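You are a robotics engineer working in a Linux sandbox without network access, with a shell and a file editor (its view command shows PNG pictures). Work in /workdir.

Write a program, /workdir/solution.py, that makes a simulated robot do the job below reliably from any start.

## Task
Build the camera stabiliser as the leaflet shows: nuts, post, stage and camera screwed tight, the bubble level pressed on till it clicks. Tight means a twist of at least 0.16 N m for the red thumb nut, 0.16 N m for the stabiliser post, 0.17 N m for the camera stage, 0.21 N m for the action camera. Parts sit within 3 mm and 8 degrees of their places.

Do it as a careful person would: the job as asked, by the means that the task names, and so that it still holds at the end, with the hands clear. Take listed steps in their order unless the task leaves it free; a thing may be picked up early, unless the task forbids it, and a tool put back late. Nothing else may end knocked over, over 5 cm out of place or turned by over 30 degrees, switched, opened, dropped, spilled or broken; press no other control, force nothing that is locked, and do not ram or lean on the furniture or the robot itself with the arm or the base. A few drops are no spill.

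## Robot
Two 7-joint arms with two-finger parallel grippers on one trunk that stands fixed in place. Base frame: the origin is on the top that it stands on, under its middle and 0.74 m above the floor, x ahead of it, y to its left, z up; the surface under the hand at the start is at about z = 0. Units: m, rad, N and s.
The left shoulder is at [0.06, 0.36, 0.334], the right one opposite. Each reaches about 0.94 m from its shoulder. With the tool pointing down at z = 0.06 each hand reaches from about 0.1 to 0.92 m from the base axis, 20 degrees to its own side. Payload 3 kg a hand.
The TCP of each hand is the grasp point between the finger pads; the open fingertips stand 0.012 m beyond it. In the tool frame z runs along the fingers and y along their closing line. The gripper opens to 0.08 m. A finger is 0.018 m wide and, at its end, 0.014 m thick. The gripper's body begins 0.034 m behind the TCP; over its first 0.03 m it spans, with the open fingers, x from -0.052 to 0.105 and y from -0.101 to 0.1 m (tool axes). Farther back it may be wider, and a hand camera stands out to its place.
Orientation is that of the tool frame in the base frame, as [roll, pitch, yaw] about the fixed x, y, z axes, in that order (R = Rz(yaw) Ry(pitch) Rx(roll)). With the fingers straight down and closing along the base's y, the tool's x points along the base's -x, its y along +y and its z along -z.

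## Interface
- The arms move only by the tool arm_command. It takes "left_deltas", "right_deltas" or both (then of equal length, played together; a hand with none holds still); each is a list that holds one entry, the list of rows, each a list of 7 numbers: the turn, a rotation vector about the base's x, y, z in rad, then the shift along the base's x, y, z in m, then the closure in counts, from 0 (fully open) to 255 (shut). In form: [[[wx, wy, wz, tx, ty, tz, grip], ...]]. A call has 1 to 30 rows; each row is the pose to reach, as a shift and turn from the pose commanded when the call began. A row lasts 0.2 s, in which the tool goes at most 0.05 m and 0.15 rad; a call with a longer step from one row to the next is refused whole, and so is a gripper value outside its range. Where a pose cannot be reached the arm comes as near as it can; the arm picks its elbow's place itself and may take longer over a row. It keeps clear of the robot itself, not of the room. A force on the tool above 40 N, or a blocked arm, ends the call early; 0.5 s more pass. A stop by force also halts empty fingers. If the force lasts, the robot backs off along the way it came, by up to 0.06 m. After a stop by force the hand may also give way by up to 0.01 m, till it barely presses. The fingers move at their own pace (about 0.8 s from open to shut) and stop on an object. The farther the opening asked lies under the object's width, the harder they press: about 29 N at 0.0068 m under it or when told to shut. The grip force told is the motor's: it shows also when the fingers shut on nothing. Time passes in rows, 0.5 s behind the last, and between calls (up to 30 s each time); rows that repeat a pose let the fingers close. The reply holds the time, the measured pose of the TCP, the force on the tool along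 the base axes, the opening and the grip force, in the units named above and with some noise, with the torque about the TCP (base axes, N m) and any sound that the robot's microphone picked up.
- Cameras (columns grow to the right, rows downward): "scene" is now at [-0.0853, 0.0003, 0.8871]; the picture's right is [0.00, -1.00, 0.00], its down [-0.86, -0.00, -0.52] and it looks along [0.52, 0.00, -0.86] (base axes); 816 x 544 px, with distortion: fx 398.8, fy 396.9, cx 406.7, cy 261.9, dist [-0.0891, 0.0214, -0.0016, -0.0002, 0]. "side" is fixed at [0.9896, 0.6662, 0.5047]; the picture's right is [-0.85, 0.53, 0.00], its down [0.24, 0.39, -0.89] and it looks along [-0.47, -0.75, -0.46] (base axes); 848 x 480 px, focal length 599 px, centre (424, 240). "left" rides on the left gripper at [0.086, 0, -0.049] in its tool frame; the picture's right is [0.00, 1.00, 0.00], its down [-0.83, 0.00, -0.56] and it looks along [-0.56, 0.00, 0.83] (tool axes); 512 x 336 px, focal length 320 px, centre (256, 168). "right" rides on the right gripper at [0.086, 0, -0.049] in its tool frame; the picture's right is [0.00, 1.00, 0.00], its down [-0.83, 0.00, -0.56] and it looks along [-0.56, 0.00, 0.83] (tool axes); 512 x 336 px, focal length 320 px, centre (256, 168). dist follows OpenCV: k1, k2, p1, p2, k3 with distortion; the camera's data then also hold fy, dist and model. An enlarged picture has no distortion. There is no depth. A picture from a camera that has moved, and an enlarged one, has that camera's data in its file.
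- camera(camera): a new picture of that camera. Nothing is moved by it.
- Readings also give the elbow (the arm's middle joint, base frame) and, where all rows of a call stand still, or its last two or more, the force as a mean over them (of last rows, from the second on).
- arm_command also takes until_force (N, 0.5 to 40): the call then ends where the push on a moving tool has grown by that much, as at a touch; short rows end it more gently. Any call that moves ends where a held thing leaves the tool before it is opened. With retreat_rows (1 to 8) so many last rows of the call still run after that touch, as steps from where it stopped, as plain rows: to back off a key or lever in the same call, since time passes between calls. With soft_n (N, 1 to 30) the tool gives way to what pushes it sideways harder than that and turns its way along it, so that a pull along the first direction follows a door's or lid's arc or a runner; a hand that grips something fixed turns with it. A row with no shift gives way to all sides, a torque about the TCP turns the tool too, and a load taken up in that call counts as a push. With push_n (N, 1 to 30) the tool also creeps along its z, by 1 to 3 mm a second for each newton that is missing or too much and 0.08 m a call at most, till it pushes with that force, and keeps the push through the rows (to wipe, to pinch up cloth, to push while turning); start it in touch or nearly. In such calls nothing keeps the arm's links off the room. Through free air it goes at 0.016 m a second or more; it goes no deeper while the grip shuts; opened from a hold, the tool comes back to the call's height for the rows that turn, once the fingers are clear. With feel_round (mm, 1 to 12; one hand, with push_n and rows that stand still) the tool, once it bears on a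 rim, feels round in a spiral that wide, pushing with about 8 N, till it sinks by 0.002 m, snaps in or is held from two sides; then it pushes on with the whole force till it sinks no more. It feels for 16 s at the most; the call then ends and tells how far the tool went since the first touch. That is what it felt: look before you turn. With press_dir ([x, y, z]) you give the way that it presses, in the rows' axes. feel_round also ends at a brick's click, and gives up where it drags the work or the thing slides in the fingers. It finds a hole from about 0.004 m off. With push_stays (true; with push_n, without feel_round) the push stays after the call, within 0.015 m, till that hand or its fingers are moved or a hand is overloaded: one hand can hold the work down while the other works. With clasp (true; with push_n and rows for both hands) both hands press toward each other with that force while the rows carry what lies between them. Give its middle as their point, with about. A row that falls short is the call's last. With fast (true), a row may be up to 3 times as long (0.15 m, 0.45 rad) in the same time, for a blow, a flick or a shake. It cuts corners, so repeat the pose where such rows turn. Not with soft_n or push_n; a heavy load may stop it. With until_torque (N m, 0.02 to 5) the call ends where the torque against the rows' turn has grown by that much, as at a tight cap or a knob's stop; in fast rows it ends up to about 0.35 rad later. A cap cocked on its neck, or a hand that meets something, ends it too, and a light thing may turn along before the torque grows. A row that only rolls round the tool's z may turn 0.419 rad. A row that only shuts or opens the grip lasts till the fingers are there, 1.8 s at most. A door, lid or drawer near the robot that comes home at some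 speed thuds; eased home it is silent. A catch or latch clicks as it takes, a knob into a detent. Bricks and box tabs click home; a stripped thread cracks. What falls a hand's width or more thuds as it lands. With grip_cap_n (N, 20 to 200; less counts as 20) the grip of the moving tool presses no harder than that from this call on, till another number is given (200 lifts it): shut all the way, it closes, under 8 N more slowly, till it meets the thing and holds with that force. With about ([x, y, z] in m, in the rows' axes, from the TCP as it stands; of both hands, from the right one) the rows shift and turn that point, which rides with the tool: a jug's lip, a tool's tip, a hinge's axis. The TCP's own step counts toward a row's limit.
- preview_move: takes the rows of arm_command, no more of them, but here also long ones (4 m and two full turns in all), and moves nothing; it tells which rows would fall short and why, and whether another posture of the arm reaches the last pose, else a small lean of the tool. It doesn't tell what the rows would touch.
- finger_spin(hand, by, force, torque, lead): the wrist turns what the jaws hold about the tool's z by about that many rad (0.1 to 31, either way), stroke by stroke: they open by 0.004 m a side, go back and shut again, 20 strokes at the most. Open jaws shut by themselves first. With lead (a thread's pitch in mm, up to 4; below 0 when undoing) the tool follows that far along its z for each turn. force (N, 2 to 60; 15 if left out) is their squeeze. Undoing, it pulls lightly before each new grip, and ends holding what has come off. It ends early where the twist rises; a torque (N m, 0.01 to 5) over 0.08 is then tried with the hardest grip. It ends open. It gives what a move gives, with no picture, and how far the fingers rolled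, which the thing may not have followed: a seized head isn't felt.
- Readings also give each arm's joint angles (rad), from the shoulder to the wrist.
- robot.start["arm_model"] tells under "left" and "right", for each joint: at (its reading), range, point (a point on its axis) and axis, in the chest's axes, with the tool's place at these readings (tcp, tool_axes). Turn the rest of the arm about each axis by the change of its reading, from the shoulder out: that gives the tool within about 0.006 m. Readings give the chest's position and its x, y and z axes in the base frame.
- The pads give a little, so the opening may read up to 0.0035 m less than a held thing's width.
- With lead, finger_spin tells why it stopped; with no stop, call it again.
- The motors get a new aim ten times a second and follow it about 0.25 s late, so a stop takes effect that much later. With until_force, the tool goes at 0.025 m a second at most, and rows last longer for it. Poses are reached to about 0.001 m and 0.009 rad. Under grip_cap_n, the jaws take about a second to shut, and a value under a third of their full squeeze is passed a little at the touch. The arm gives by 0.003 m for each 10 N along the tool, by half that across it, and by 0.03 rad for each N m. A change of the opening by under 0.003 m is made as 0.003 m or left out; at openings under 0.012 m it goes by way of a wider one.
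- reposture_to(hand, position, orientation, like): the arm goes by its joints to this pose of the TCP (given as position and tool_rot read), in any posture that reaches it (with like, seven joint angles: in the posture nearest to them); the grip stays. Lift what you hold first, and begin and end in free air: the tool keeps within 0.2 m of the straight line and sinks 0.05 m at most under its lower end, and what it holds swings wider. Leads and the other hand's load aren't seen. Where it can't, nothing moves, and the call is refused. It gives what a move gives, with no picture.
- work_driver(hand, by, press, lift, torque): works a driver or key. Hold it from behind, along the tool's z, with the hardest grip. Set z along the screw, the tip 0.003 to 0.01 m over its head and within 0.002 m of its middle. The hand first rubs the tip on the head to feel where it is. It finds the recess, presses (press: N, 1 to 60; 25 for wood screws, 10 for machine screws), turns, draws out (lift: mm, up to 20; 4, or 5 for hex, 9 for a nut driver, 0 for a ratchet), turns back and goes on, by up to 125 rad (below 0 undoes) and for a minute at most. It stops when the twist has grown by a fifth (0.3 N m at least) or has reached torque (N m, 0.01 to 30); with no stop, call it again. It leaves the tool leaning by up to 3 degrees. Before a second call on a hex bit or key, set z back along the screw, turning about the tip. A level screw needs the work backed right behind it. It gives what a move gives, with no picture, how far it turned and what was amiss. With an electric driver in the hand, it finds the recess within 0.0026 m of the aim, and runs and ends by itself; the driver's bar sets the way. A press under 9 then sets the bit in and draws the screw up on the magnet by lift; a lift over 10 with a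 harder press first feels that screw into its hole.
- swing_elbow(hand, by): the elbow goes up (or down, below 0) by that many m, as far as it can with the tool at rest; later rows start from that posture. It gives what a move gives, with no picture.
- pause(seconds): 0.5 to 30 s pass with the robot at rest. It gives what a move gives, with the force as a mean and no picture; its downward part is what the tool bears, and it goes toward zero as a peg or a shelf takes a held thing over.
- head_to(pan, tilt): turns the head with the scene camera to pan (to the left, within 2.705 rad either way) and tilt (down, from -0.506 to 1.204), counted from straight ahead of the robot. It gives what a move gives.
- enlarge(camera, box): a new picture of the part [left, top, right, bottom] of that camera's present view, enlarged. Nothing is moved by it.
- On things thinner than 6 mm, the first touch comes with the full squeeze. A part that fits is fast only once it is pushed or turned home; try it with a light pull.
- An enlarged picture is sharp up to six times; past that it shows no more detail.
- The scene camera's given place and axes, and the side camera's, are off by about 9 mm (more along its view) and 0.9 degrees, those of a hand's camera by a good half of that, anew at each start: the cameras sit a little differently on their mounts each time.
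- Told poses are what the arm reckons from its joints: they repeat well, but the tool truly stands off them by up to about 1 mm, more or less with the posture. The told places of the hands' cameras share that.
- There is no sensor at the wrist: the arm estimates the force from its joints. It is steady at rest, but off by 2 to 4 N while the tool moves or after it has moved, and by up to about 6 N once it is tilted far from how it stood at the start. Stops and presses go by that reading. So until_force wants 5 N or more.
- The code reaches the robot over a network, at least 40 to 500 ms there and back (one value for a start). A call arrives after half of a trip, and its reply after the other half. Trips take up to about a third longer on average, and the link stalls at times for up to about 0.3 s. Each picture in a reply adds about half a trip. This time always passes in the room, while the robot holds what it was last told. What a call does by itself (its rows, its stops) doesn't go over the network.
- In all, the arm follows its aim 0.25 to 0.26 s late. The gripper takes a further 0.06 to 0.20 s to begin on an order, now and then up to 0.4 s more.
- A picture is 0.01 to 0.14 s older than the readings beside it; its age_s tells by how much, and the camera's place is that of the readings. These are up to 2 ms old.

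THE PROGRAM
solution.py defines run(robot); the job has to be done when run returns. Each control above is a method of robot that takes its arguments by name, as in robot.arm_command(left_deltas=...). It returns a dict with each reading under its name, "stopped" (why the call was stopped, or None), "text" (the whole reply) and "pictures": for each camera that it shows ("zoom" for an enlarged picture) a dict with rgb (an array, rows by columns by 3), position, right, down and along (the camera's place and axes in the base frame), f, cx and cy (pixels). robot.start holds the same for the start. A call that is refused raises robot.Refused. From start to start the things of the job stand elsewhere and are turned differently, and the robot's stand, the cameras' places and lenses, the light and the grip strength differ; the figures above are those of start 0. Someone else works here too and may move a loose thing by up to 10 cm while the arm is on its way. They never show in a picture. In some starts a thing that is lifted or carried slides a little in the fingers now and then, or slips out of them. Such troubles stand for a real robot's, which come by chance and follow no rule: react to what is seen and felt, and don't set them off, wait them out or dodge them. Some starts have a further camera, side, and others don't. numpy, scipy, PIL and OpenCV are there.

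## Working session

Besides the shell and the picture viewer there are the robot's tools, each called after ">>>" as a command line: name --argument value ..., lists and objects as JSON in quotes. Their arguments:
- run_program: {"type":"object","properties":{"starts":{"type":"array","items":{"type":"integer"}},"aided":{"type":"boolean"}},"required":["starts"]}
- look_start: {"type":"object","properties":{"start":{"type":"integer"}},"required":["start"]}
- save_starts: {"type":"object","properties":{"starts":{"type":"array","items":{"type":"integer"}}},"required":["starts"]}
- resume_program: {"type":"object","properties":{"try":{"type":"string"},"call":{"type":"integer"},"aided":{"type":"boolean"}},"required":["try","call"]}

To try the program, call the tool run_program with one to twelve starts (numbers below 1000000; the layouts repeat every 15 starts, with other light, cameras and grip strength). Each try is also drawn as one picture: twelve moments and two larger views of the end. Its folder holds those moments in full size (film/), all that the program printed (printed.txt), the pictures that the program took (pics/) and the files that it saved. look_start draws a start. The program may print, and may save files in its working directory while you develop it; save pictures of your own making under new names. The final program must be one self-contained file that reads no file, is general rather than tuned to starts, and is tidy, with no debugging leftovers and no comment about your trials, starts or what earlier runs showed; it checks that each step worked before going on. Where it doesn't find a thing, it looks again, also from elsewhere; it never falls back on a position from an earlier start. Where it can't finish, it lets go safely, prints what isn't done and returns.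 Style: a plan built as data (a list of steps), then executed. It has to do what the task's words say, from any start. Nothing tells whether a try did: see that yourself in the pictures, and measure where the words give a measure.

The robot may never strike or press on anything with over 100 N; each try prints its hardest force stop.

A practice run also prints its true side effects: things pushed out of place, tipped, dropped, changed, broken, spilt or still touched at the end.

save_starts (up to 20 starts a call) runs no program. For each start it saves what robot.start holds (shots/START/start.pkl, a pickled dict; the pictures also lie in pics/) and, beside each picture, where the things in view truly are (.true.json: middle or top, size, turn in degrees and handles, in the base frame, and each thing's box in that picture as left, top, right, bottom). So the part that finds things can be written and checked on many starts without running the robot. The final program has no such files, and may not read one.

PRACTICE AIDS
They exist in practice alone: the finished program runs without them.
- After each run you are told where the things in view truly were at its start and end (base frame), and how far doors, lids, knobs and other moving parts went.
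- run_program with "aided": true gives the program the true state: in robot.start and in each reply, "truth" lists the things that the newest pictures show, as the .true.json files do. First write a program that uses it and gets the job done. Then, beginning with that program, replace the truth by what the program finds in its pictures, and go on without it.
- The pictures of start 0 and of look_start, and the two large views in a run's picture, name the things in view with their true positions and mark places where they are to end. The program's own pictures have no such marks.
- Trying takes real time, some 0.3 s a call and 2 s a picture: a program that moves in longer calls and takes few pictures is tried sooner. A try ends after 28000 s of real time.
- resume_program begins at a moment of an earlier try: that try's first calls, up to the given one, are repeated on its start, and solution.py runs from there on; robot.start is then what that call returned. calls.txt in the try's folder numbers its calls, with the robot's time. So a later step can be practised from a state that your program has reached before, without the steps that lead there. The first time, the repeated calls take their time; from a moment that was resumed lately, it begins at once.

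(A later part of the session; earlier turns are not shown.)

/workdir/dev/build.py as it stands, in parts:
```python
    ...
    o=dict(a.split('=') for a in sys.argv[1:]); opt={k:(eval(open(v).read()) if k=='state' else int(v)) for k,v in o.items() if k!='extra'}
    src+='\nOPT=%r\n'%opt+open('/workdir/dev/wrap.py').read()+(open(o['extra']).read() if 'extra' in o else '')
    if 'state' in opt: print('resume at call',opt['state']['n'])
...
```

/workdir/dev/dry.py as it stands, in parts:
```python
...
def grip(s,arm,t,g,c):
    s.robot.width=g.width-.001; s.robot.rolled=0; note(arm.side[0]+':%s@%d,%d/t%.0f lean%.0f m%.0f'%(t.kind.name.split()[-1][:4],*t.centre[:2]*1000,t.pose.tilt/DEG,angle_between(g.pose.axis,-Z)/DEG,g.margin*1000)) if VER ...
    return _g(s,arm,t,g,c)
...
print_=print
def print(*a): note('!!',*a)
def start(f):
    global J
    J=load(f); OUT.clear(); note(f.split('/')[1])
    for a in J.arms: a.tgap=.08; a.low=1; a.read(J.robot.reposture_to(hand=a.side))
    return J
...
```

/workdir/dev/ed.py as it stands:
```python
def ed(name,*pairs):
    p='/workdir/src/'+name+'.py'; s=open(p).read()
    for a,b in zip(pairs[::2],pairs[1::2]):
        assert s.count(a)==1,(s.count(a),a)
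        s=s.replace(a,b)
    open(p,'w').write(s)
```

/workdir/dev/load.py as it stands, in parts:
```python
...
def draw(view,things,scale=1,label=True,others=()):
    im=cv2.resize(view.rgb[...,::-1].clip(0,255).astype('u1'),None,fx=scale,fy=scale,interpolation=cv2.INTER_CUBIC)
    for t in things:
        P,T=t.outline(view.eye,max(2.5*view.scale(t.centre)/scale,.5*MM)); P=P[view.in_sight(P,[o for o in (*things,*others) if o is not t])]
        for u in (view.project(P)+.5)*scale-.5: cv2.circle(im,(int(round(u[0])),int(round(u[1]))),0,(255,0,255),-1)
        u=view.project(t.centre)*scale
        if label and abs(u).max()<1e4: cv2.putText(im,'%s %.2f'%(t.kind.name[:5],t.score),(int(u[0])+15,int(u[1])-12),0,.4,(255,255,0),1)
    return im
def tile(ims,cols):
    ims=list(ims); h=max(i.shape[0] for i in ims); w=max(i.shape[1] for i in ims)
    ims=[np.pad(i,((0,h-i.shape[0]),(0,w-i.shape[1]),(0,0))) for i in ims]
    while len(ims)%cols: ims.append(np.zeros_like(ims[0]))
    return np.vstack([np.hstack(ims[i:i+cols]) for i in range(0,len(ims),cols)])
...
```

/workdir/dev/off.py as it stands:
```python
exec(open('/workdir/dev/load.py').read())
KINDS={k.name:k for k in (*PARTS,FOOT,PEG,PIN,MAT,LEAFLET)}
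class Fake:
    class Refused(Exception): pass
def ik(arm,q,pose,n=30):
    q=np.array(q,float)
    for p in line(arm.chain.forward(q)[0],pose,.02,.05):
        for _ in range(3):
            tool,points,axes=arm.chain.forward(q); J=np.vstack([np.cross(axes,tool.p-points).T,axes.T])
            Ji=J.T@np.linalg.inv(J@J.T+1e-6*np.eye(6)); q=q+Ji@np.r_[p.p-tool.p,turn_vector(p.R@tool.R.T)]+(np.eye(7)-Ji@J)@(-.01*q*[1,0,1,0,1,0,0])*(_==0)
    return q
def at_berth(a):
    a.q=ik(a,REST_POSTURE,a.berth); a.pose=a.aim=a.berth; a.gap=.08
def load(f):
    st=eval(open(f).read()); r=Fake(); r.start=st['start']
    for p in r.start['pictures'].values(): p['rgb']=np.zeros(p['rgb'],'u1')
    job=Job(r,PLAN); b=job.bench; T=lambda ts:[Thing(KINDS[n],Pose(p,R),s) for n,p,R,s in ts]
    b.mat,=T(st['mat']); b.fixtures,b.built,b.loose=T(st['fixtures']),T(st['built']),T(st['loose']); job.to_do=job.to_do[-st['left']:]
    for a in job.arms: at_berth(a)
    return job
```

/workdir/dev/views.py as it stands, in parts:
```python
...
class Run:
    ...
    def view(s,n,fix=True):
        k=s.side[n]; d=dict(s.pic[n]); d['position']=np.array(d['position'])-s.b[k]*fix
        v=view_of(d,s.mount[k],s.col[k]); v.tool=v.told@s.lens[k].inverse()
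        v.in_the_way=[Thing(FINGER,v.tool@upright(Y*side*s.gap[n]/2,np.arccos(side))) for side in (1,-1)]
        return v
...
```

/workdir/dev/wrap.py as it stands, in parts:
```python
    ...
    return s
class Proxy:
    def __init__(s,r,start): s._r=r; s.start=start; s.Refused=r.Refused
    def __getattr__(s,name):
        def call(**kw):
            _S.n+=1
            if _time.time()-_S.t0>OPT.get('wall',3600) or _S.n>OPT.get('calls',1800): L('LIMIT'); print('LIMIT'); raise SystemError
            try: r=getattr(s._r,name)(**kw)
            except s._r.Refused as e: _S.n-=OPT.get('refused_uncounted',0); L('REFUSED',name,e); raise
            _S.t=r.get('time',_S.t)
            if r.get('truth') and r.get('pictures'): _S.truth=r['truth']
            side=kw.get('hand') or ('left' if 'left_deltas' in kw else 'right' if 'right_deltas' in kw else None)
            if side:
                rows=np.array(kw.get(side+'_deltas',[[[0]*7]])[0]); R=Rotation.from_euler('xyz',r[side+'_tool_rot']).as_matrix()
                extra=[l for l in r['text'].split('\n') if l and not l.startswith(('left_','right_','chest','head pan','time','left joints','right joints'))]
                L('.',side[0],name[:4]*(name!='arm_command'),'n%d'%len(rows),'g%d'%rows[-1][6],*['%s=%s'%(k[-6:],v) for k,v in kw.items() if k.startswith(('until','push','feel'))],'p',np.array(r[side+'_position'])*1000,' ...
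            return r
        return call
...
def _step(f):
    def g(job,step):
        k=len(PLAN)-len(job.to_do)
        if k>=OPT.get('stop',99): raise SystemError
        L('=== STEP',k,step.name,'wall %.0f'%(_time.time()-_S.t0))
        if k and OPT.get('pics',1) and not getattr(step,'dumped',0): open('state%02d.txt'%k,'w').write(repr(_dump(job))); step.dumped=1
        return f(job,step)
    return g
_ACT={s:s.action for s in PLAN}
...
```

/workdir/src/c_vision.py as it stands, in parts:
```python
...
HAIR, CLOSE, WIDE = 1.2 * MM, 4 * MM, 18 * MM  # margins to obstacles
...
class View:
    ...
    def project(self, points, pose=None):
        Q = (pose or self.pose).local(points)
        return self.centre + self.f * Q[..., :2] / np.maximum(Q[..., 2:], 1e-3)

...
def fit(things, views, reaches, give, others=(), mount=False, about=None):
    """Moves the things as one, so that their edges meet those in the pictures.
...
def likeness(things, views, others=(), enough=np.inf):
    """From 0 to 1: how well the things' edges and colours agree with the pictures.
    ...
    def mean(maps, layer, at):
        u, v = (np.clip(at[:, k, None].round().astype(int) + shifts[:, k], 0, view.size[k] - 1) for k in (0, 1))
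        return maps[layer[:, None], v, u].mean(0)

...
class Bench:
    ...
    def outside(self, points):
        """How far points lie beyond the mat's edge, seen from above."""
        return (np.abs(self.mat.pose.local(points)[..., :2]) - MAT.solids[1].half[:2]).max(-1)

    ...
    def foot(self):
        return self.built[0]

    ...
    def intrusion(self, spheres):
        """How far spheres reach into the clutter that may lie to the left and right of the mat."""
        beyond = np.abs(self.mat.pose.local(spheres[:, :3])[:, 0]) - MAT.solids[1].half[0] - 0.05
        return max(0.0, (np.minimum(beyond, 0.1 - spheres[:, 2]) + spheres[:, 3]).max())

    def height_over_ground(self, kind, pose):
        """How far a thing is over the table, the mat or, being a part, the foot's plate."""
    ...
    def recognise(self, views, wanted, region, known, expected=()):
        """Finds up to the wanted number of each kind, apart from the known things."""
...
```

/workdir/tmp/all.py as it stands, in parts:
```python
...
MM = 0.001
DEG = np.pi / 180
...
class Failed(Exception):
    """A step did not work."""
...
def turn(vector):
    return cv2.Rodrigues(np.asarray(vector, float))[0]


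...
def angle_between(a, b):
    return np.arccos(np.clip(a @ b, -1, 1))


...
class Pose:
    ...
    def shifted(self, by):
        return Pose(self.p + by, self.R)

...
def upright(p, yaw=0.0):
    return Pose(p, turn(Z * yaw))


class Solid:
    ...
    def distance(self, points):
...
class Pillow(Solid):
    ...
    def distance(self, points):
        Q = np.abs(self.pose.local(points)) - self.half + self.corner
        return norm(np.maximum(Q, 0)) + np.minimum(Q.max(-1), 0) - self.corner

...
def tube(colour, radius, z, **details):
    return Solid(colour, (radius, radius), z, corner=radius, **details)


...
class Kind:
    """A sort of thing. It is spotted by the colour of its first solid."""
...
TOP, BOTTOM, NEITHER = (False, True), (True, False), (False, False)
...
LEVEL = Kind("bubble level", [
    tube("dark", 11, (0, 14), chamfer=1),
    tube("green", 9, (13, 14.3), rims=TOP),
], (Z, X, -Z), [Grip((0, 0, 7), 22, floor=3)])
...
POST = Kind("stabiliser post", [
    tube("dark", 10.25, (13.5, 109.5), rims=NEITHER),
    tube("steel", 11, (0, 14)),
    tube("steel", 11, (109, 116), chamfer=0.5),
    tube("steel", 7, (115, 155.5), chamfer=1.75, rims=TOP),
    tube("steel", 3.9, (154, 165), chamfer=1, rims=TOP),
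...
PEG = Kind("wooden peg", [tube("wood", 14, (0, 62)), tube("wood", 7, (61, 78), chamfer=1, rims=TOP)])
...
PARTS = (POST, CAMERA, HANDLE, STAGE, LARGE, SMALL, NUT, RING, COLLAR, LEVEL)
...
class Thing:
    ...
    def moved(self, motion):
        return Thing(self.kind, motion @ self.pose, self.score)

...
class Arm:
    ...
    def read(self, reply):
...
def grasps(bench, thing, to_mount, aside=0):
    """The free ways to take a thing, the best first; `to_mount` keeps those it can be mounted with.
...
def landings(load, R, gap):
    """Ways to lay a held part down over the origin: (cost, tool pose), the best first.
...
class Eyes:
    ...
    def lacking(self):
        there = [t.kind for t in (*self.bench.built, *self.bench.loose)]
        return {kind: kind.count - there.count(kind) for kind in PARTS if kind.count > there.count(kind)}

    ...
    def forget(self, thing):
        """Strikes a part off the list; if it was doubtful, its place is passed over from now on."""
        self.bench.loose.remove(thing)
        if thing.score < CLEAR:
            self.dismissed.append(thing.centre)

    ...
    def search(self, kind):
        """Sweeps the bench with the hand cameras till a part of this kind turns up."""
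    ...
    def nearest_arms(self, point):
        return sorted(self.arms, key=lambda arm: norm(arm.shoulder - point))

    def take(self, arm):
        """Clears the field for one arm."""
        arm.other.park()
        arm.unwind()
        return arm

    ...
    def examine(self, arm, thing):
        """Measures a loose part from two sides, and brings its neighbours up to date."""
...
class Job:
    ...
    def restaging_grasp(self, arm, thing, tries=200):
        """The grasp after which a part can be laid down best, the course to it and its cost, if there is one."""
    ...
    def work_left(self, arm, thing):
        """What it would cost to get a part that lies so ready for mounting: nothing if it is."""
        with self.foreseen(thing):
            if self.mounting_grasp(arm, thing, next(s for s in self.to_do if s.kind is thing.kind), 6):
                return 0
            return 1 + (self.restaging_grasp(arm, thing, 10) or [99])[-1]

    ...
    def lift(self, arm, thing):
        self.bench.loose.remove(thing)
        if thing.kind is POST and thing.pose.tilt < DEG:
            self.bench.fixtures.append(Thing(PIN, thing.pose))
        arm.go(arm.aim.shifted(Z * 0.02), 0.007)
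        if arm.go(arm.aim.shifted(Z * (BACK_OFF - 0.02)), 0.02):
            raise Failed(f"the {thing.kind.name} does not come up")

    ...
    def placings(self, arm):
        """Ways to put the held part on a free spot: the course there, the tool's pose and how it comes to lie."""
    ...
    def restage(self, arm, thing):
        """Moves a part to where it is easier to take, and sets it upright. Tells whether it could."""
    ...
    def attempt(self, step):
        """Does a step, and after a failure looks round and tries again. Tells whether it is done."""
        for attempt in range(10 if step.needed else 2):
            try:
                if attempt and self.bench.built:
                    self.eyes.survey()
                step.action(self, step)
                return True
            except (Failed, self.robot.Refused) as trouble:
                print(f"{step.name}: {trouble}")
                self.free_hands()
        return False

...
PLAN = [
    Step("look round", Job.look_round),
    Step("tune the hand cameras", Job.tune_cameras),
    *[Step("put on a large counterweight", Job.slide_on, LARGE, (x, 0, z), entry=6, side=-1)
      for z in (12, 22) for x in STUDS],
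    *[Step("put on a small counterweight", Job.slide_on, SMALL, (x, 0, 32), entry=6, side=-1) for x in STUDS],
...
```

View /workdir/tmp/a.png

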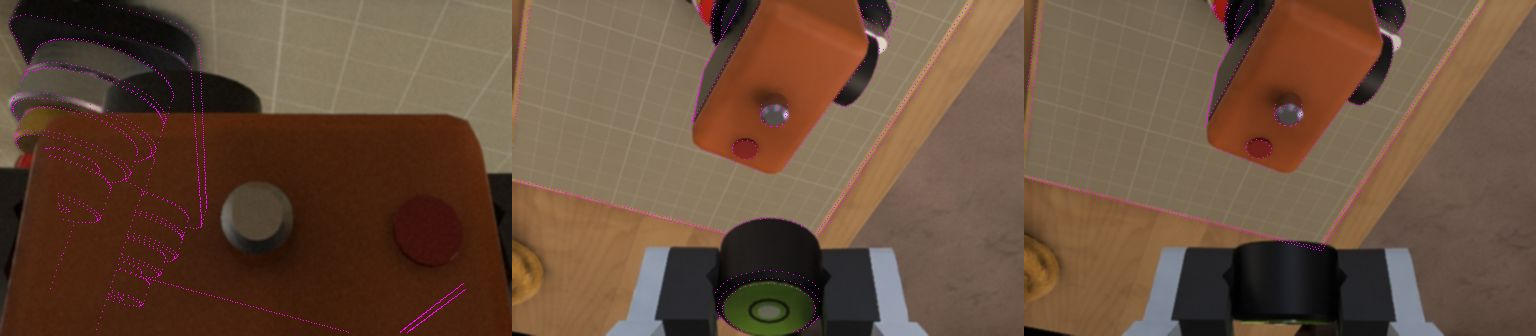

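```bash
cd /workdir && python - <<'E'
import glob,re
for f in sorted(glob.glob('runs/02[89]_start*/log.txt')):
    L=open(f).read().split('\n')
    try: i=next(k for k,l in enumerate(L) if '=== STEP 18' in l)
    except StopIteration: continue
    out=[]
    for k in range(i,len(L)):
        l=L[k]
        if '=== STEP 19' in l: break
        m=re.search(r'tip \[(.*?)\] home \[(.*?)\].*load \[(.*?)\]',l)
        if m: home=list(map(float,m.group(2).split())); load=m.group(3); out.append('| load '+' '.join(load.split()))
        m=re.search(r'_force=(\d+) p \[(.*?)\].*F \[(.*?)\]',l)
        if m and 'g255' in l and out:
            p=list(map(float,m.group(2).split())); out.append('F%s dz%.1f dxy%.1f,%.1f%s'%(m.group(1),p[2]-home[2],p[0]-home[0],p[1]-home[1],'*'*('snap' in l or 'click' in l)))
        m=re.search(r'measure_load (\S+) .*err \[(.*?)\]',l)
    print(f[5:16],*out)
E
```

```text
028_start69 | load 1.5 -0.2 15.5 F8 dz2.1 dxy0.0,-0.8 F30 dz-0.4 dxy0.1,-0.6*
028_start71 | load 1. -0.3 14.8 F8 dz7.5 dxy0.8,-0.4 F30 dz-2.1 dxy1.0,-0.5 F30 dz-2.5 dxy0.7,-0.2*
028_start72 | load 1. 0. 15.7 F8 dz6.9 dxy0.6,-0.8 F30 dz-0.7 dxy1.6,0.4 F30 dz-1.6 dxy1.5,0.6*
028_start73 | load 0.6 -0. 15.3 F8 dz6.0 dxy-0.1,-0.6 F30 dz-0.9 dxy0.4,-0.5*
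028_start74 | load 0.9 -0.1 15.3 F8 dz7.3 dxy0.9,-0.5 F30 dz-2.1 dxy0.6,-0.7 F30 dz-1.8 dxy0.6,-1.0 F30 dz-0.3 dxy0.0,-0.3*
028_start75 | load 1.1 -0.2 15.5 F8 dz7.2 dxy0.8,-0.1 F30 dz4.2 dxy2.3,-2.6 | load 6.5 -0.1 10.4 F8 dz8.7 dxy0.5,-0.1 F30 dz4.2 dxy2.2,-3.2 F8 dz4.3 dxy4.9,-5.5 F30 dz4.2 dxy5.9,-6.2 | load 12. -1.2 21.6 F8 dz-0.9 dxy0.1,0.1 F30 dz-9.2 dxy1.4,-1.8 F30 dz-8.6 dxy1.5,-1.6 F30 dz-8.3 dxy-1.6,0.5*
028_start76 | load 0.6 0. 15.4 F8 dz5.6 dxy0.0,0.1 F30 dz-0.7 dxy0.6,0.1*
028_start77 | load 0.2 -0.6 16.2 F8 dz1.8 dxy0.0,-0.6 F30 dz-1.3 dxy0.9,-1.1*
028_start78 | load 1.4 0. 15.2 F8 dz6.0 dxy0.0,-0.6 F30 dz0.5 dxy0.8,-1.4*
028_start79 | load 0.9 -0. 15.6 F8 dz6.7 dxy0.7,-0.4 F30 dz2.8 dxy1.9,-1.6 F30 dz-3.1 dxy1.8,0.4*
028_start80 | load 0.7 0.3 15.7 F8 dz5.9 dxy0.1,-0.4 F30 dz-1.1 dxy0.5,0.1*
029_start81 | load -2. 0.4 17.4 F8 dz0.7 dxy0.0,-0.1 F30 dz-1.8 dxy0.7,0.1*
029_start82 | load 0.3 0. 14.7 F8 dz5.3 dxy0.6,-0.2 F30 dz-0.1 dxy1.6,-0.4*
029_start83 | load 1.8 0.2 15. F8 dz8.0 dxy0.4,-0.3 F30 dz3.4 dxy1.1,-2.1 F8 dz-230.0 dxy66.6,306.3 | load 1.1 0.1 15.3 F8 dz6.4 dxy0.0,0.2 F30 dz0.0 dxy0.3,0.1*
029_start84 | load 1.4 -0.2 16.8 F8 dz8.1 dxy0.3,-0.5 F30 dz0.7 dxy0.8,-1.5*
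029_start85 | load 2.2 -0.6 15.1 F8 dz7.6 dxy0.0,-0.7 F30 dz0.0 dxy0.3,-1.4*
029_start86 | load 0.2 -0.3 16.1 F8 dz7.7 dxy0.7,0.4 F30 dz2.9 dxy1.5,0.7 F30 dz-1.7 dxy0.0,-1.4 F30 dz-1.1 dxy-0.6,-1.3*
029_start87 | load 0.6 -0.1 16. F8 dz1.6 dxy-0.2,0.1 F30 dz-0.9 dxy0.0,-0.5*
029_start88 | load 0.9 -0.1 14.5 F8 dz7.5 dxy0.1,0.4 F30 dz-0.1 dxy0.7,-0.1*
029_start89 | load 0.3 0.5 16.4 F8 dz8.3 dxy0.4,0.1 F30 dz2.7 dxy3.0,-1.6 F30 dz-3.1 dxy1.2,0.9*
029_start91 | load 2.2 0.1 15.1 F8 dz7.4 dxy0.3,-0.4 F30 dz2.9 dxy1.5,-2.8 F30 dz-2.7 dxy0.9,-1.3*
029_start92 | load -0.7 0. 16.4 F8 dz6.5 dxy0.4,-0.1 F30 dz-1.0 dxy0.9,-0.6*
```

```bash
cd /workdir && cat > tmp/bias.py <<'E'
import glob,re,numpy as np,collections
np.set_printoptions(precision=2,suppress=True)
F=lambda s:np.array(list(map(float,s.split())))
res=collections.defaultdict(list)
for f in sorted(glob.glob('runs/02[89]_start*/log.txt')):
    L=open(f).read().split('\n'); last=[]; yaw=None; cur=None
    for l in L:
        m=re.search(r'=== STEP (\d+)',l)
        if m: step=int(m.group(1)); cur=None
        m=re.search(r'\. [lr] .*yaw (\S+) tilt',l)
        if m: yaw=float(m.group(1)); last=[]
        m=re.search(r'measure_load (\S+) (.*?) \[(.*?)\].*err \[(.*?)\]',l)
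        if m: last.append((float(m.group(1))*(.88 if last else 1),m.group(2),F(m.group(4))))
        m=re.search(r'tip \[(.*?)\] home \[(.*?)\].*load \[(.*?)\]',l)
        if m and last and cur is None:
            s,name,e=max(last,key=lambda x:x[0]); cur=(name,e,F(m.group(1)),yaw,F(m.group(3)))
        m=re.search(r'height \S+ True (.*?) \[(.*?)\].*?err \[(.*?)\]',l)
        if m and cur:
            true=F(m.group(2))-F(m.group(3)); name,e,tip,y,load=cur; cur=False
            a=np.radians(y); R=np.array([[np.cos(a),np.sin(a)],[-np.sin(a),np.cos(a)]])*-1  # tool x (towards the camera), -tool y
            te=(tip-true)[:2]
            res[name].append([*(R@e[:2]),e[2],*(R@te),*(R@(e[:2]-te)),load[0]])
for k,v in res.items():
    v=np.array(v); print('%-20s'%k,len(v),'part err',v[:,:3].mean(0),'tip err',v[:,3:5].mean(0),'rel',v[:,5:7].mean(0),'sd',v[:,5:7].std(0),'loadx %.2f %.2f'%(v[:,7].mean(),v[:,7].std()))
E
python tmp/bias.py
```

```text
large counterweight  95 part err [ 0.43 -0.37 -0.16] tip err [ 0.42 -0.32] rel [ 0.01 -0.05] sd [0.44 0.51] loadx -0.13 0.46
small counterweight  46 part err [ 0.49 -0.32 -0.05] tip err [ 0.42 -0.19] rel [ 0.07 -0.13] sd [0.55 0.4 ] loadx 0.07 0.46
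red thumb nut        45 part err [1.16 0.06 0.31] tip err [-0.26  0.4 ] rel [ 1.42 -0.34] sd [0.66 0.73] loadx 0.82 0.46
stabiliser post      21 part err [ 0.63 -0.09  0.33] tip err [-0.1  0. ] rel [ 0.73 -0.09] sd [0.73 0.57] loadx -0.59 0.56
bearing ring         22 part err [ 0.67 -0.01 -0.05] tip err [0.47 0.12] rel [ 0.2  -0.14] sd [0.54 0.63] loadx 0.05 0.50
gimbal handle        22 part err [0.21 0.09 0.49] tip err [0.01 0.2 ] rel [ 0.19 -0.11] sd [1.54 0.95] loadx 23.99 5.39
top collar           22 part err [ 0.36  0.03 -0.06] tip err [0.61 0.15] rel [-0.24 -0.11] sd [0.45 0.4 ] loadx -0.08 0.35
camera stage         22 part err [ 0.32 -0.11  0.02] tip err [ 0.19 -0.06] rel [ 0.14 -0.05] sd [0.58 0.63] loadx -0.02 0.45
action camera        22 part err [-0.17 -0.15 -0.91] tip err [0.04 0.2 ] rel [-0.21 -0.35] sd [0.54 0.59] loadx 0.23 0.49
bubble level         22 part err [1.47 0.18 0.37] tip err [ 0.46 -0.04] rel [1.01 0.22] sd [0.83 0.71] loadx 0.75 0.87
```

```bash
cd /workdir && cat dev/views.py; cat dev/load.py; cat dev/ed.py
```

```text
exec(open('/workdir/dev/off.py').read())
import re
LENS=np.array([.086,0,-.049])
class Run:
    def __init__(s,run):
        s.run=run='/workdir/runs/'+run; s.st=eval(open(run+'/state02.txt').read()); st=s.st['start']; s.b={}; s.lens={}
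        for k in ('left','right'):
            P=Pose(st[k+'_position'],Rotation.from_euler('xyz',st[k+'_tool_rot']).as_matrix()); c=camera_pose(st['pictures'][k])
            s.b[k[0]]=c.p-P(LENS); s.lens[k[0]]=Pose(LENS,P.R.T@c.R)
        enl=[int(l.split()[0]) for l in open(run+'/calls.txt') if 'enlarge' in l]
        s.pic=dict(zip(enl,[d for d in pics(run) if 'zoom' in d['file']])); s.log=open(run+'/log.txt').read().split('\n')
        s.side={}; s.gap={}
        for l in s.log:
            m=re.match(r' *(\d+) +[\d.]+ +\. (\w) .* gap (\S+)',l)
            if m: s.side[int(m[1])+1]=m[2]; s.gap[int(m[1])+1]=float(m[3])*MM
        s.mount={k:Pose(*c[0]) for k,c in zip('rl',s.st['cams'])}; s.col={k:c[1] for k,c in zip('rl',s.st['cams'])}
    def view(s,n,fix=True):
        k=s.side[n]; d=dict(s.pic[n]); d['position']=np.array(d['position'])-s.b[k]*fix
        v=view_of(d,s.mount[k],s.col[k]); v.tool=v.told@s.lens[k].inverse()
        v.in_the_way=[Thing(FINGER,v.tool@upright(Y*side*s.gap[n]/2,np.arccos(side))) for side in (1,-1)]
        return v
    def calibration(s,k):
        a=[int(l.split()[0]) for l in s.log if '> calibrate '+k in l][0]; b=[int(l.split()[0]) for l in s.log if ' mount [' in l and int(l.split()[0])>a][0]
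        return [n for n in s.pic if a<n<=b and s.side.get(n)==k]
    def things(s,key): return [Thing(KINDS[n],Pose(p,R),sc) for n,p,R,sc in s.st[key]]
import glob,os,pickle,sys,time
os.environ['OMP_NUM_THREADS']=os.environ['OPENBLAS_NUM_THREADS']='1'
exec(compile(''.join(open(f).read() for f in sorted(glob.glob('/workdir/src/[a-z]_*.py'))),'/workdir/tmp/all.py','exec'))
open('/workdir/tmp/all.py','w').write(''.join(open(f).read() for f in sorted(glob.glob('/workdir/src/[a-z]_*.py'))))
np.set_printoptions(precision=3,suppress=True,linewidth=200); cv2.setNumThreads(1)
def draw(view,things,scale=1,label=True,others=()):
    im=cv2.resize(view.rgb[...,::-1].clip(0,255).astype('u1'),None,fx=scale,fy=scale,interpolation=cv2.INTER_CUBIC)
    for t in things:
        P,T=t.outline(view.eye,max(2.5*view.scale(t.centre)/scale,.5*MM)); P=P[view.in_sight(P,[o for o in (*things,*others) if o is not t])]
        for u in (view.project(P)+.5)*scale-.5: cv2.circle(im,(int(round(u[0])),int(round(u[1]))),0,(255,0,255),-1)
        u=view.project(t.centre)*scale
        if label and abs(u).max()<1e4: cv2.putText(im,'%s %.2f'%(t.kind.name[:5],t.score),(int(u[0])+15,int(u[1])-12),0,.4,(255,255,0),1)
    return im
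def tile(ims,cols):
    ims=list(ims); h=max(i.shape[0] for i in ims); w=max(i.shape[1] for i in ims)
    ims=[np.pad(i,((0,h-i.shape[0]),(0,w-i.shape[1]),(0,0))) for i in ims]
    while len(ims)%cols: ims.append(np.zeros_like(ims[0]))
    return np.vstack([np.hstack(ims[i:i+cols]) for i in range(0,len(ims),cols)])
import json
def pics(run):
    out=[]
    for f in sorted(glob.glob(run+'/pics/*.json'),key=lambda f:int(os.path.basename(f).split('_')[0])):
        d=json.load(open(f))
        if 'position' in d: d['file']=f[:-5]+'.png'; out.append(d)
    return out
def view_of(d,mount=Pose(),col=MAT_COLOUR*255):
    return View({**d,'rgb':cv2.imread(d['file'])[...,::-1]},mount,np.array(col))
def ed(name,*pairs):
    p='/workdir/src/'+name+'.py'; s=open(p).read()
    for a,b in zip(pairs[::2],pairs[1::2]):
        assert s.count(a)==1,(s.count(a),a)
        s=s.replace(a,b)
    open(p,'w').write(s)
```

```bash
cd /workdir && cat > tmp/held.py <<'E'
exec(open('/workdir/dev/views.py').read())
F=lambda s:np.array(list(map(float,s.split())))
cases={'red thumb nut':[],'bubble level':[]}
for f in sorted(glob.glob('runs/02[89]_start*')):
    R=Run(os.path.basename(f)); want=False
    for l in R.log:
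        if '> line_up' in l: want=True
        m=re.match(r' *(\d+) .*measure_load (\S+) (.*?) \[(.*?)\] yaw (\S+) tilt (\S+) .*err \[(.*?)\] true yaw \S+ tilt (\S+)',l)
        if m and want:
            want=False
            if m[3] in cases and float(m[2])>.4 and float(m[8])<2.5:
                try: v=R.view(int(m[1]))
                except KeyError: continue
                est=F(m[4])*MM; cases[m[3]].append((v,est,est-F(m[7])*MM))
def trial(kind,cs):
    out=[]
    for v,est,true in cs:
        t=Thing(kind,upright(true+(0,0,0)))
        fit([t],[v],(5,3,2,1.5,1),(2,2,2,4,4,0),about=v.tool.p)
        out.append([*((t.pose.p-true)@v.tool.R/MM),t.pose.tilt/DEG,likeness([t],[v])])
    out=np.array(out); return 'err(tool) %s sd %s tilt %.1f like %.3f'%(out[:,:3].mean(0),out[:,:3].std(0),out[:,3].mean(),out[:,4].mean())
def nut(r=14,h=14,z=4,c=.6,b=4.25): return Kind('n',[tube("red", r, (z, h), bore=b, chamfer=c),tube("red", 9, (0, 4.6), bore=4.25, chamfer=0.5, rims=BOTTOM)])
def level(r=11,h=14,c=1,g=9,gh=14.3): return Kind('l',[tube("dark", r, (0, h), chamfer=c),tube("green", g, (13, gh), rims=TOP)])
print({k:len(v) for k,v in cases.items()})
for kw in ({},dict(r=14.15),dict(r=14.25),dict(c=.3),dict(c=1),dict(r=14.15,c=.3),dict(z=3.6),dict(b=4.1),dict(b=4.5)): print('nut',kw,trial(nut(**kw),cases['red thumb nut']))
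for kw in ({},dict(r=11.15),dict(r=11.25),dict(c=.5),dict(c=.1),dict(g=9.2),dict(g=8.8),dict(gh=14.6),dict(r=11.15,g=9.1)): print('level',kw,trial(level(**kw),cases['bubble level']))
ims=[]
for k,K in (('red thumb nut',nut()),('bubble level',level())):
    for v,est,true in cases[k][:24:8]:
        t=Thing(K,upright(true)); fit([t],[v],(5,3,2,1.5,1),(2,2,2,4,4,0),about=v.tool.p); u=v.project(t.centre).astype(int)
        im=draw(v,[t],4,False); ims.append(im[max(0,u[1]*4-280):u[1]*4+280,u[0]*4-280:u[0]*4+280])
cv2.imwrite('tmp/a.png',tile(ims,3))
E
timeout 550 python tmp/held.py
```

```text
{'red thumb nut': 45, 'bubble level': 15}
nut {} err(tool) [ 0.986 -0.096 -0.218] sd [0.45  0.591 0.288] tilt 0.5 like 0.801
nut {'r': 14.15} err(tool) [ 0.677 -0.092 -0.006] sd [0.446 0.596 0.272] tilt 0.7 like 0.790
nut {'r': 14.25} err(tool) [ 0.486 -0.084  0.121] sd [0.435 0.602 0.284] tilt 0.8 like 0.775
nut {'c': 0.3} err(tool) [ 0.026 -0.102  0.461] sd [0.516 0.596 0.267] tilt 0.6 like 0.727
nut {'c': 1} err(tool) [ 1.761 -0.131 -0.832] sd [0.442 0.6   0.309] tilt 0.7 like 0.598
nut {'r': 14.15, 'c': 0.3} err(tool) [-0.266 -0.09   0.651] sd [0.5   0.585 0.258] tilt 0.8 like 0.708
nut {'z': 3.6} err(tool) [ 0.002 -0.123  0.198] sd [0.462 0.6   0.273] tilt 0.4 like 0.789
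nut {'b': 4.1} err(tool) [ 0.96  -0.109 -0.191] sd [0.449 0.593 0.317] tilt 0.5 like 0.778
nut {'b': 4.5} err(tool) [ 0.984 -0.089 -0.192] sd [0.44  0.59  0.283] tilt 0.6 like 0.774
level {} err(tool) [ 1.301 -0.026 -0.096] sd [0.541 0.492 0.4  ] tilt 1.1 like 0.666
level {'r': 11.15} err(tool) [ 0.991 -0.031  0.068] sd [0.496 0.485 0.358] tilt 1.2 like 0.648
level {'r': 11.25} err(tool) [ 0.781 -0.009  0.184] sd [0.478 0.499 0.338] tilt 1.3 like 0.633
level {'c': 0.5} err(tool) [ 1.412  0.047 -0.151] sd [0.434 0.565 0.404] tilt 4.0 like 0.532
level {'c': 0.1} err(tool) [ 1.155  0.03  -0.298] sd [0.338 0.555 0.589] tilt 4.1 like 0.480
level {'g': 9.2} err(tool) [ 1.393 -0.069 -0.132] sd [0.505 0.507 0.4  ] tilt 1.5 like 0.611
level {'g': 8.8} err(tool) [ 1.452 -0.009 -0.242] sd [0.542 0.489 0.398] tilt 0.9 like 0.662
level {'gh': 14.6} err(tool) [ 1.221 -0.036 -0.01 ] sd [0.564 0.488 0.394] tilt 1.1 like 0.633
level {'r': 11.15, 'g': 9.1} err(tool) [ 0.975 -0.04   0.091] sd [0.502 0.481 0.351] tilt 1.3 like 0.629
```

View /workdir/tmp/a.png

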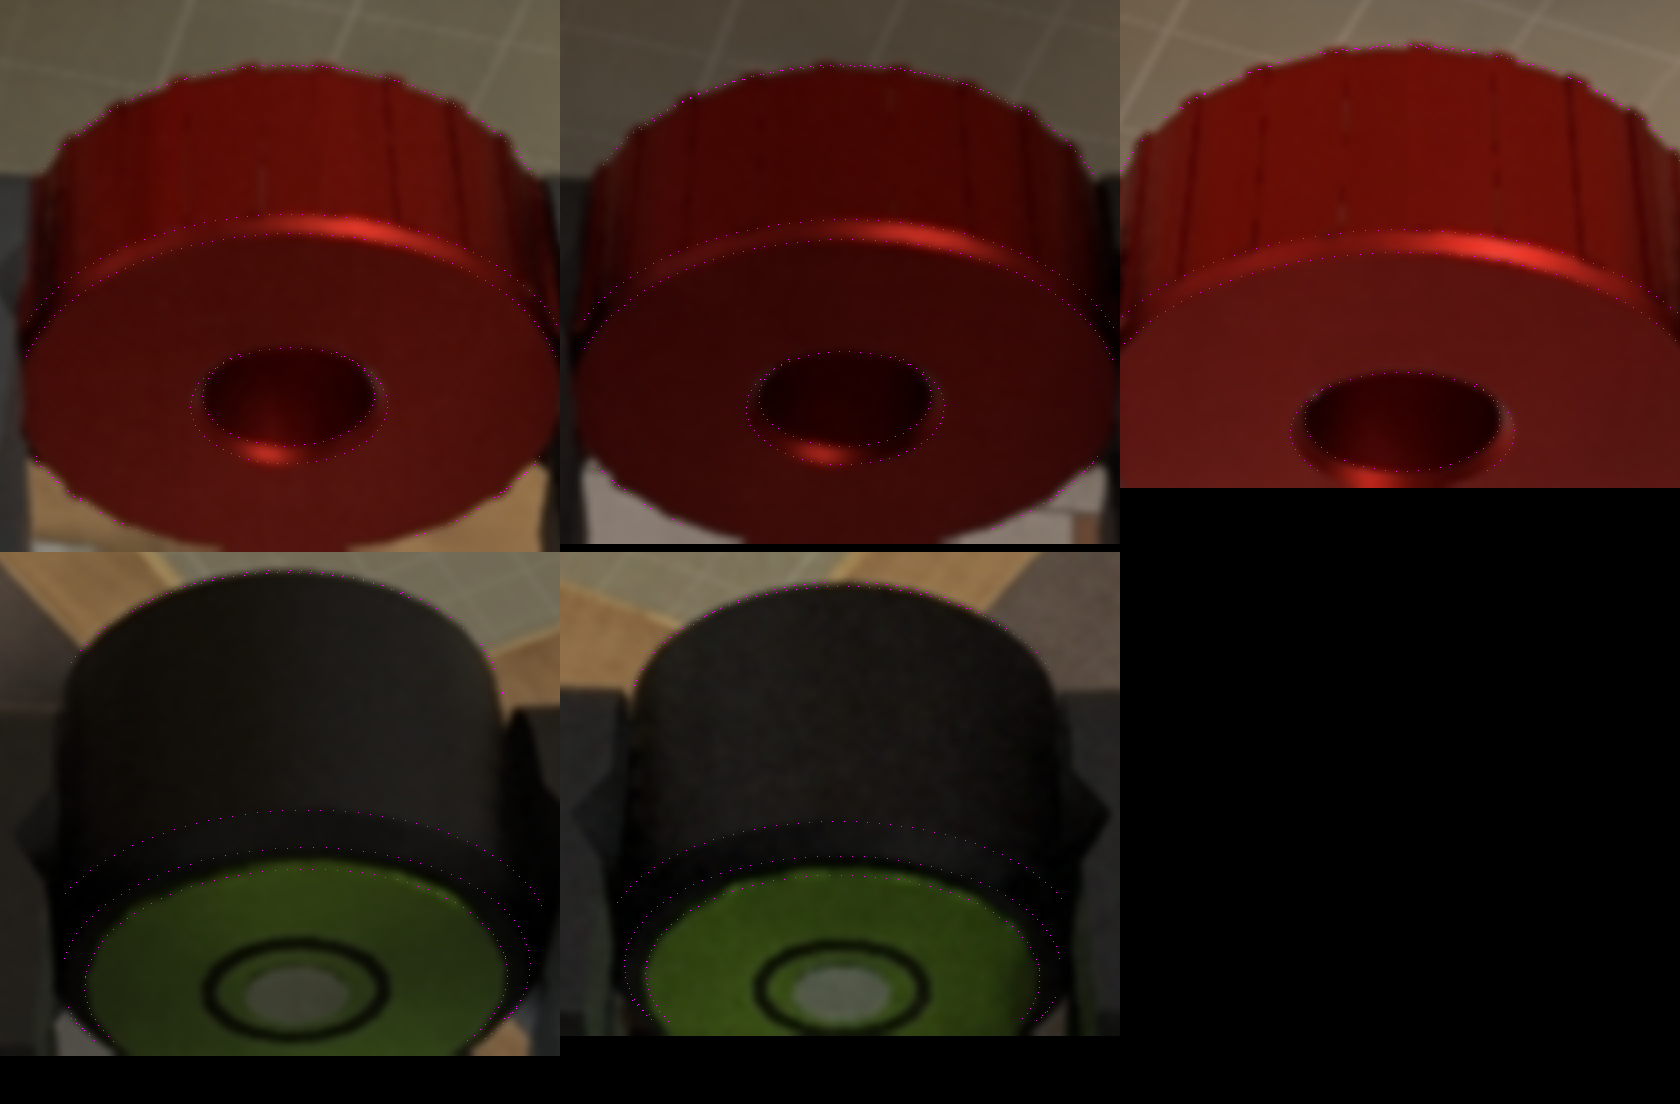

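```bash
cd /workdir && python - <<'E'
s=open('tmp/held.py').read()
i=s.index("for kw in ({},dict(r=14.15)")
s=s[:i]+'''
def level2(z0=0,c0=.5,r=11): return Kind('l',[tube("dark", r, (0.6, 14), chamfer=1,rims=TOP),tube("dark", r, (z0, 5), chamfer=c0,rims=BOTTOM),tube("green", 9, (13, 14.3), rims=TOP)])
def level3(z0=0,r=11): return Kind('l',[tube("dark", r, (z0, 14), chamfer=1),tube("green", 9, (13, 14.3), rims=TOP)])
for kw in (dict(z=3.8),dict(z=3.7),dict(z=3.8,r=14.05)): print('nut',kw,trial(nut(**kw),cases['red thumb nut']))
for kw in (dict(z0=-.2),dict(z0=-.3),dict(z0=-.45),dict(z0=-.3,r=11.1)): print('level',kw,trial(level3(**kw),cases['bubble level']))
for kw in (dict(c0=.7),dict(c0=.5),dict(c0=.3)): print('level2',kw,trial(level2(**kw),cases['bubble level']))
'''
open('tmp/held2.py','w').write(s)
E
timeout 550 python tmp/held2.py
```

```text
{'red thumb nut': 45, 'bubble level': 15}
nut {'z': 3.8} err(tool) [ 0.492 -0.109 -0.004] sd [0.46  0.594 0.275] tilt 0.3 like 0.803
nut {'z': 3.7} err(tool) [ 0.248 -0.115  0.098] sd [0.46  0.596 0.275] tilt 0.3 like 0.795
nut {'z': 3.8, 'r': 14.05} err(tool) [ 0.376 -0.105  0.071] sd [0.454 0.595 0.276] tilt 0.3 like 0.800
level {'z0': -0.2} err(tool) [ 0.93  -0.009  0.008] sd [0.534 0.467 0.384] tilt 0.7 like 0.688
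level {'z0': -0.3} err(tool) [ 0.733 -0.002  0.069] sd [0.516 0.467 0.383] tilt 0.5 like 0.696
level {'z0': -0.45} err(tool) [0.45  0.007 0.147] sd [0.488 0.462 0.375] tilt 0.3 like 0.706
level {'z0': -0.3, 'r': 11.1} err(tool) [ 0.519 -0.     0.18 ] sd [0.484 0.466 0.356] tilt 0.6 like 0.678
level2 {'c0': 0.7} err(tool) [ 0.754 -0.006  0.065] sd [0.513 0.468 0.383] tilt 0.6 like 0.704
level2 {'c0': 0.5} err(tool) [0.392 0.008 0.166] sd [0.486 0.462 0.373] tilt 0.3 like 0.712
level2 {'c0': 0.3} err(tool) [0.058 0.028 0.248] sd [0.459 0.457 0.375] tilt 0.4 like 0.713
```

```bash
cd /workdir && python - <<'E'
import sys; sys.path.insert(0,'/workdir/dev')
from ed import ed
ed('b_parts','tube("red", 14, (4, 14), bore=4.25, chamfer=0.6),','tube("red", 14, (3.75, 14), bore=4.25, chamfer=0.6),',
'''    tube("dark", 11, (0, 14), chamfer=1),
''','''    tube("dark", 11, (0.6, 14), chamfer=1, rims=TOP),
    tube("dark", 11, (0, 2), chamfer=0.5, rims=BOTTOM),
''')
ed('e_grasps','''                    cost = (0.5 * angle_between(R[:, 2], -Z) + abs(R[2, 1]) + 0.03 * (shallow + high + 14 - play)
                            + 50 * (WIDE - margin) + 40 * bench.intrusion(swept))
''','''                    grazes_mat = (bench.mat.distance(swept[:, :3] + Z * CLOSE) < swept[:, 3] + CLOSE).any()
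                    cost = (0.5 * angle_between(R[:, 2], -Z) + abs(R[2, 1]) + 0.03 * (shallow + high + 14 - play)
                            + 50 * (WIDE - margin) + 40 * bench.intrusion(swept) + 0.5 * grazes_mat)
''')
ed('f_job','''        self.eyes.forget(thing)
        raise Failed(f"found no way to take the {step.kind.name}")
''','''        neighbours = [t for t in self.bench.loose if t is not thing and t.kind is not POST
                      and t.distance(thing.centre) < thing.kind.radius + 0.05]
        if neighbours:
            self.move_away(min(neighbours, key=lambda t: t.distance(thing.centre)))
        self.eyes.forget(thing)
        raise Failed(f"found no way to take the {step.kind.name}")
''',
'''            arm = self.eyes.take(self.eyes.nearest_arms(thing.centre + Y * 0.15)[0])
            self.eyes.examine(arm, thing)
            self.restage(arm, thing)
''','''            self.move_away(thing)
''',
'''    def choose(self, kind):''','''    def move_away(self, thing):
        arm = self.eyes.take(self.eyes.nearest_arms(thing.centre + Y * 0.15)[0])
        self.eyes.examine(arm, thing)
        self.restage(arm, thing)

    def choose(self, kind):''',
'''        for thing in bench.recognise(halves, {PEG: 1, **{k: k.count for k in PARTS}}, bench.in_area, bench.things):
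            (bench.fixtures if thing.kind is PEG else bench.loose).append(thing)
''','''        found = bench.recognise(halves, {PEG: 1, **self.lacking()}, bench.in_area, bench.things)
        bench.fixtures += [t for t in found if t.kind is PEG and bench.outside(t.centre) < -PEG.solids[0].corner]
        bench.loose = [t for t in found if t.kind is not PEG]
''')
E
sed -n 1,60p dev/rests.py
```

```text
LIB=1
exec(open('/workdir/dev/dry.py').read())
import warnings; warnings.simplefilter('ignore')
rng=np.random.default_rng(int(sys.argv[2]) if len(sys.argv)>2 else 0)
def upto(run,k):
    f='runs/%s/state%02d.txt'%(run,k); start(f); J.to_do=list(PLAN[k:]); return J
if sys.argv[1]=='handle':
  for run in ('024_start51','024_start52','024_start48'):
    for off in (8,-8,25):
        upto(run,19); h=[t for t in J.bench.built if t.kind is HANDLE][0]; h.pose=upright(h.pose.p,J.bench.foot.pose.yaw+off*DEG)@HANDLE.hanging
        def slide(view,t,*a): t.score=1-abs(wrapped(t.pose.yaw-h.pose.yaw))*.01
        _f=Job.find_on_pin; Job.find_on_pin=lambda s,v,st,p:Thing(p.kind,p.pose,.5)
        t0=time.time(); ok=J.attempt(J.to_do[0]); print_(*OUT,off,ok,'%.1f'%(wrapped(h.pose.yaw-J.bench.foot.pose.yaw)/DEG),'cpu %.0f'%(time.time()-t0),flush=True)
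else:
  K={'nut':(NUT,9),'large':(LARGE,4),'post':(POST,11),'ring':(RING,12),'handle2':(HANDLE,13),'collar':(COLLAR,15),'stage':(STAGE,16),'camera':(CAMERA,17),'level':(LEVEL,18)}
  for name in sys.argv[1].split(','):
    kind,k=K[name]
    for up in kind.rests:
      if kind is POST and up[2]==1: continue
      for rep in range(1):
        upto(rng.choice(['024_start51','024_start52','024_start48']),k); b=J.bench
        ts=[t for t in b.loose if t.kind is kind]; t=ts[0]; b.loose=[u for u in b.loose if u is t or u.kind is not kind]
        for _ in range(200):
            p=b.foot.pose.p+np.r_[rng.uniform(-.13,.13),rng.uniform(-.3,.3),0]; t.pose=Pose(p,turn(Z*rng.uniform(0,6.28))@turn(swing(up,Z))); t.pose=t.pose.shifted(-Z*b.height_over_ground(kind,t.pose))
            if min(u.distance(t.hull).min() for u in b.apart_from(t,b.mat))>.004: break
        note(name,up.round(1),(t.centre-b.foot.pose.p).round(2)); t0=time.time(); st=J.to_do[0]
        try: J.fetch(st); note('OK')
        except Failed as e: note('FAILED',e)
        print_(*OUT[1:],'cpu %.0f'%(time.time()-t0),flush=True)
```

```bash
cd /workdir && python - <<'E'
import sys; sys.path.insert(0,'/workdir/dev')
from ed import ed
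ed('f_job','''            except (Failed, self.robot.Refused) as trouble:
''','''            except Exception as trouble:  # whatever went wrong, nothing may stay in the hands
''')
s=open('/workdir/dev/wrap.py').read().replace('SystemError','Stop').replace("class Proxy:","class Stop(BaseException): pass\nclass Proxy:")
s=s.replace("        return f(job,step)\n","        try: return f(job,step)\n        except (Failed,job.robot.Refused): raise\n        except Exception: L(traceback.format_exc()); print('CRASH',traceback.format_exc()[-400:]); raise\n")
open('/workdir/dev/wrap.py','w').write(s)
E
(timeout 280 python dev/dry.py runs/029_start87/state02.txt runs/029_start92/state02.txt runs/029_start90/state09.txt 2>&1 | tail -30) & (timeout 500 python dev/rests.py nut,level,large 3 2>&1 | tail -30); wait
```

```text
029_start87 -> 551,-266/t0 -> 551,-266/t0 -> 556,-301/t0 -> 559,-319/t0 l:hand@304,121/t80 lean10 m10 -> 426,-232/t90 r:hand@426,-232/t90 lean30 m18 [handle yaw -15 tool [ 0.2  0.8 -0.5]] l:stag@369,255/t0 lean0 m4 l:came@604,152/t92 lean2 m18 -> 594,290/t90 l:came@594,290/t90 lean17 m18 -> 594,290/t0 l:leve@584,45/t0 lean30 m4 -> 561,307/t0 | left 0 elbow 0.52 0.37 cpu 48
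029_start92 -> 527,-181/t0 l:hand@290,261/t92 lean21 m10 [handle yaw -165 tool [ 0.2 -0.9 -0.3]] -> 561,309/t0 l:came@559,176/t90 lean51 m18 -> 595,290/t0 -> 562,308/t0 | left 0 elbow 0.52 0.49 cpu 41
029_start90 !! screw on a thumb nut: found no way to take the red thumb nut !! screw on a thumb nut: no red thumb nut is to be seen !! screw on a thumb nut: no red thumb nut is to be seen !! screw on a thumb nut: no red thumb nut is to be seen !! screw on a thumb nut: no red thumb nut is to be seen !! screw on a thumb nut: no red thumb nut is to be seen !! screw on a thumb nut: no red thumb nut is to be seen !! screw on a thumb nut: no red thumb nut is to be seen !! screw on a thumb nut: no red thumb nut is to be seen !! screw on a thumb nut: no red thumb nut is to be seen | left 12 elbow 0.62 0.50 cpu 2
nut [0. 0. 1.] [-0.11 -0.04  0.01] OK cpu 1
nut [1. 0. 0.] [-0.09  0.14  0.01] r:nut@402,34/t90 lean20 m18 -> 560,-359/t0 OK cpu 2
nut [-0. -0. -1.] [0.06 0.27 0.01] l:nut@557,373/t180 lean50 m4 -> 378,-54/t180 r:nut@378,-54/t180 lean50 m18 -> 529,-189/t180 r:nut@529,-189/t180 lean50 m18 -> 529,-189/t90 r:nut@529,-189/t90 lean30 m18 -> 529,-189/t0 OK cpu 46
level [0. 0. 1.] [0.04 0.12 0.01] OK cpu 1
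level [1. 0. 0.] [ 0.13 -0.13  0.01] r:leve@619,-124/t90 lean50 m18 -> 533,-199/t0 OK cpu 3
level [-0. -0. -1.] [0.1  0.05 0.01] l:leve@599,-51/t180 lean30 m18 -> 561,148/t180 l:leve@561,148/t180 lean50 m18 -> 561,148/t180 l:leve@561,148/t180 lean50 m18 -> 561,148/t180 l:leve@561,148/t180 lean50 m18 -> 561,148/t180 l:leve@561,148/t180 lean50 m18 -> 561,148/t180 FAILED found no way to take the bubble level cpu 79
large [0. 0. 1.] [-0.12  0.12  0.01] OK cpu 1
large [1. 0. 0.] [-0.07  0.07  0.02] r:coun@419,73/t90 lean20 m4 -> 553,-279/t0 OK cpu 2
```

```bash
cd /workdir && cat > tmp/lv.py <<'E'
LIB=1
exec(open('/workdir/dev/dry.py').read())
start('runs/024_start51/state18.txt'); J.to_do=list(PLAN[18:]); b=J.bench
t=[t for t in b.loose if t.kind is LEVEL][0]
t.pose=Pose(b.foot.pose.p+(.066,.248,0),turn(X*np.pi)); t.pose=t.pose.shifted(-Z*b.height_over_ground(LEVEL,t.pose))
arm=J.arms[1]
gs=grasps(b,t,False); seen=set()
for g in gs:
    key=(round(angle_between(g.pose.axis,-Z)/DEG),tuple((g.load.centre*1000).round(0)))
    if key in seen: continue
    seen.add(key); ls=landings(g.load,g.pose.R,g.gap)
    print_(key,'%.2f'%g.cost,[('%.2f'%c,round(g.load.moved(p).pose.tilt/DEG),round(angle_between(p.axis,-Z)/DEG)) for c,p in ls[:3]])
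g,c,cost=J.restaging_grasp(arm,t); print_(cost,angle_between(g.pose.axis,-Z)/DEG)
J.grip(arm,t,g,c); J.lift(arm,t)
print_([('%.2f'%c,round(arm.load.moved(p).pose.tilt/DEG),round(angle_between(p.axis,-Z)/DEG),(p.p*1000).round()) for c,p in landings(arm.load,arm.pose.R,arm.gap+.012)[:10]])
for c,p,part in islice(J.placings(arm),5): print_(part.pose.tilt/DEG,part.centre,J.work_left(arm,part))
E
timeout 500 python tmp/lv.py
```

```text
(0, (np.float64(-0.0), np.float64(0.0), np.float64(7.0))) 0.21 [('9.42', 180, 0)]
(10, (np.float64(0.0), np.float64(0.0), np.float64(9.0))) 0.34 [('9.51', 180, 10)]
(20, (np.float64(-0.0), np.float64(0.0), np.float64(9.0))) 0.43 [('9.73', 180, 20)]
(30, (np.float64(0.0), np.float64(-0.0), np.float64(10.0))) 0.55 [('5.58', 97, 53), ('5.67', 101, 50), ('5.76', 104, 46)]
(30, (np.float64(-3.0), np.float64(0.0), np.float64(9.0))) 0.61 [('9.69', 180, 30)]
(30, (np.float64(3.0), np.float64(0.0), np.float64(9.0))) 0.61 [('5.86', 104, 46), ('5.89', 101, 50), ('6.08', 97, 53)]
(40, (np.float64(-3.0), np.float64(0.0), np.float64(9.0))) 0.69 [('9.88', 180, 40)]
(50, (np.float64(-3.0), np.float64(0.0), np.float64(9.0))) 0.78 [('5.59', 104, 26), ('5.88', 100, 30), ('6.86', 104, 29)]
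(30, (np.float64(7.0), np.float64(-0.0), np.float64(10.0))) 0.91 [('6.30', 104, 46), ('6.39', 101, 50), ('6.63', 97, 53)]
(20, (np.float64(7.0), np.float64(0.0), np.float64(10.0))) 1.35 [('9.60', 180, 20)]
(50, (np.float64(-5.0), np.float64(0.0), np.float64(9.0))) 1.96 [('5.59', 104, 26), ('6.13', 100, 30), ('7.07', 104, 29)]
6.37249801733259 49.999999999999986
[('5.59', 104, 26, array([-6., -3., 18.])), ('5.88', 100, 30, array([-6., -3., 19.])), ('6.77', 104, 29, array([-4., -6., 23.])), ('6.80', 104, 29, array([-7., -1., 23.])), ('6.88', 100, 32, array([-4., -6., 23.])), ('6.90', 100, 32, array([-7., -1., 23.])), ('10.04', 180, 50, array([ 4.,  2., 16.]))]
90.0 [0.561 0.208 0.023] 2.7189442207020513
90.00000000000001 [0.561 0.208 0.023] 2.7543426487227003
90.00000000000001 [0.561 0.208 0.023] 2.8896133516705707
90.00000000000001 [0.561 0.208 0.023] 3.943903313052294
90.0 [0.561 0.208 0.023] 3.214028572862586
```

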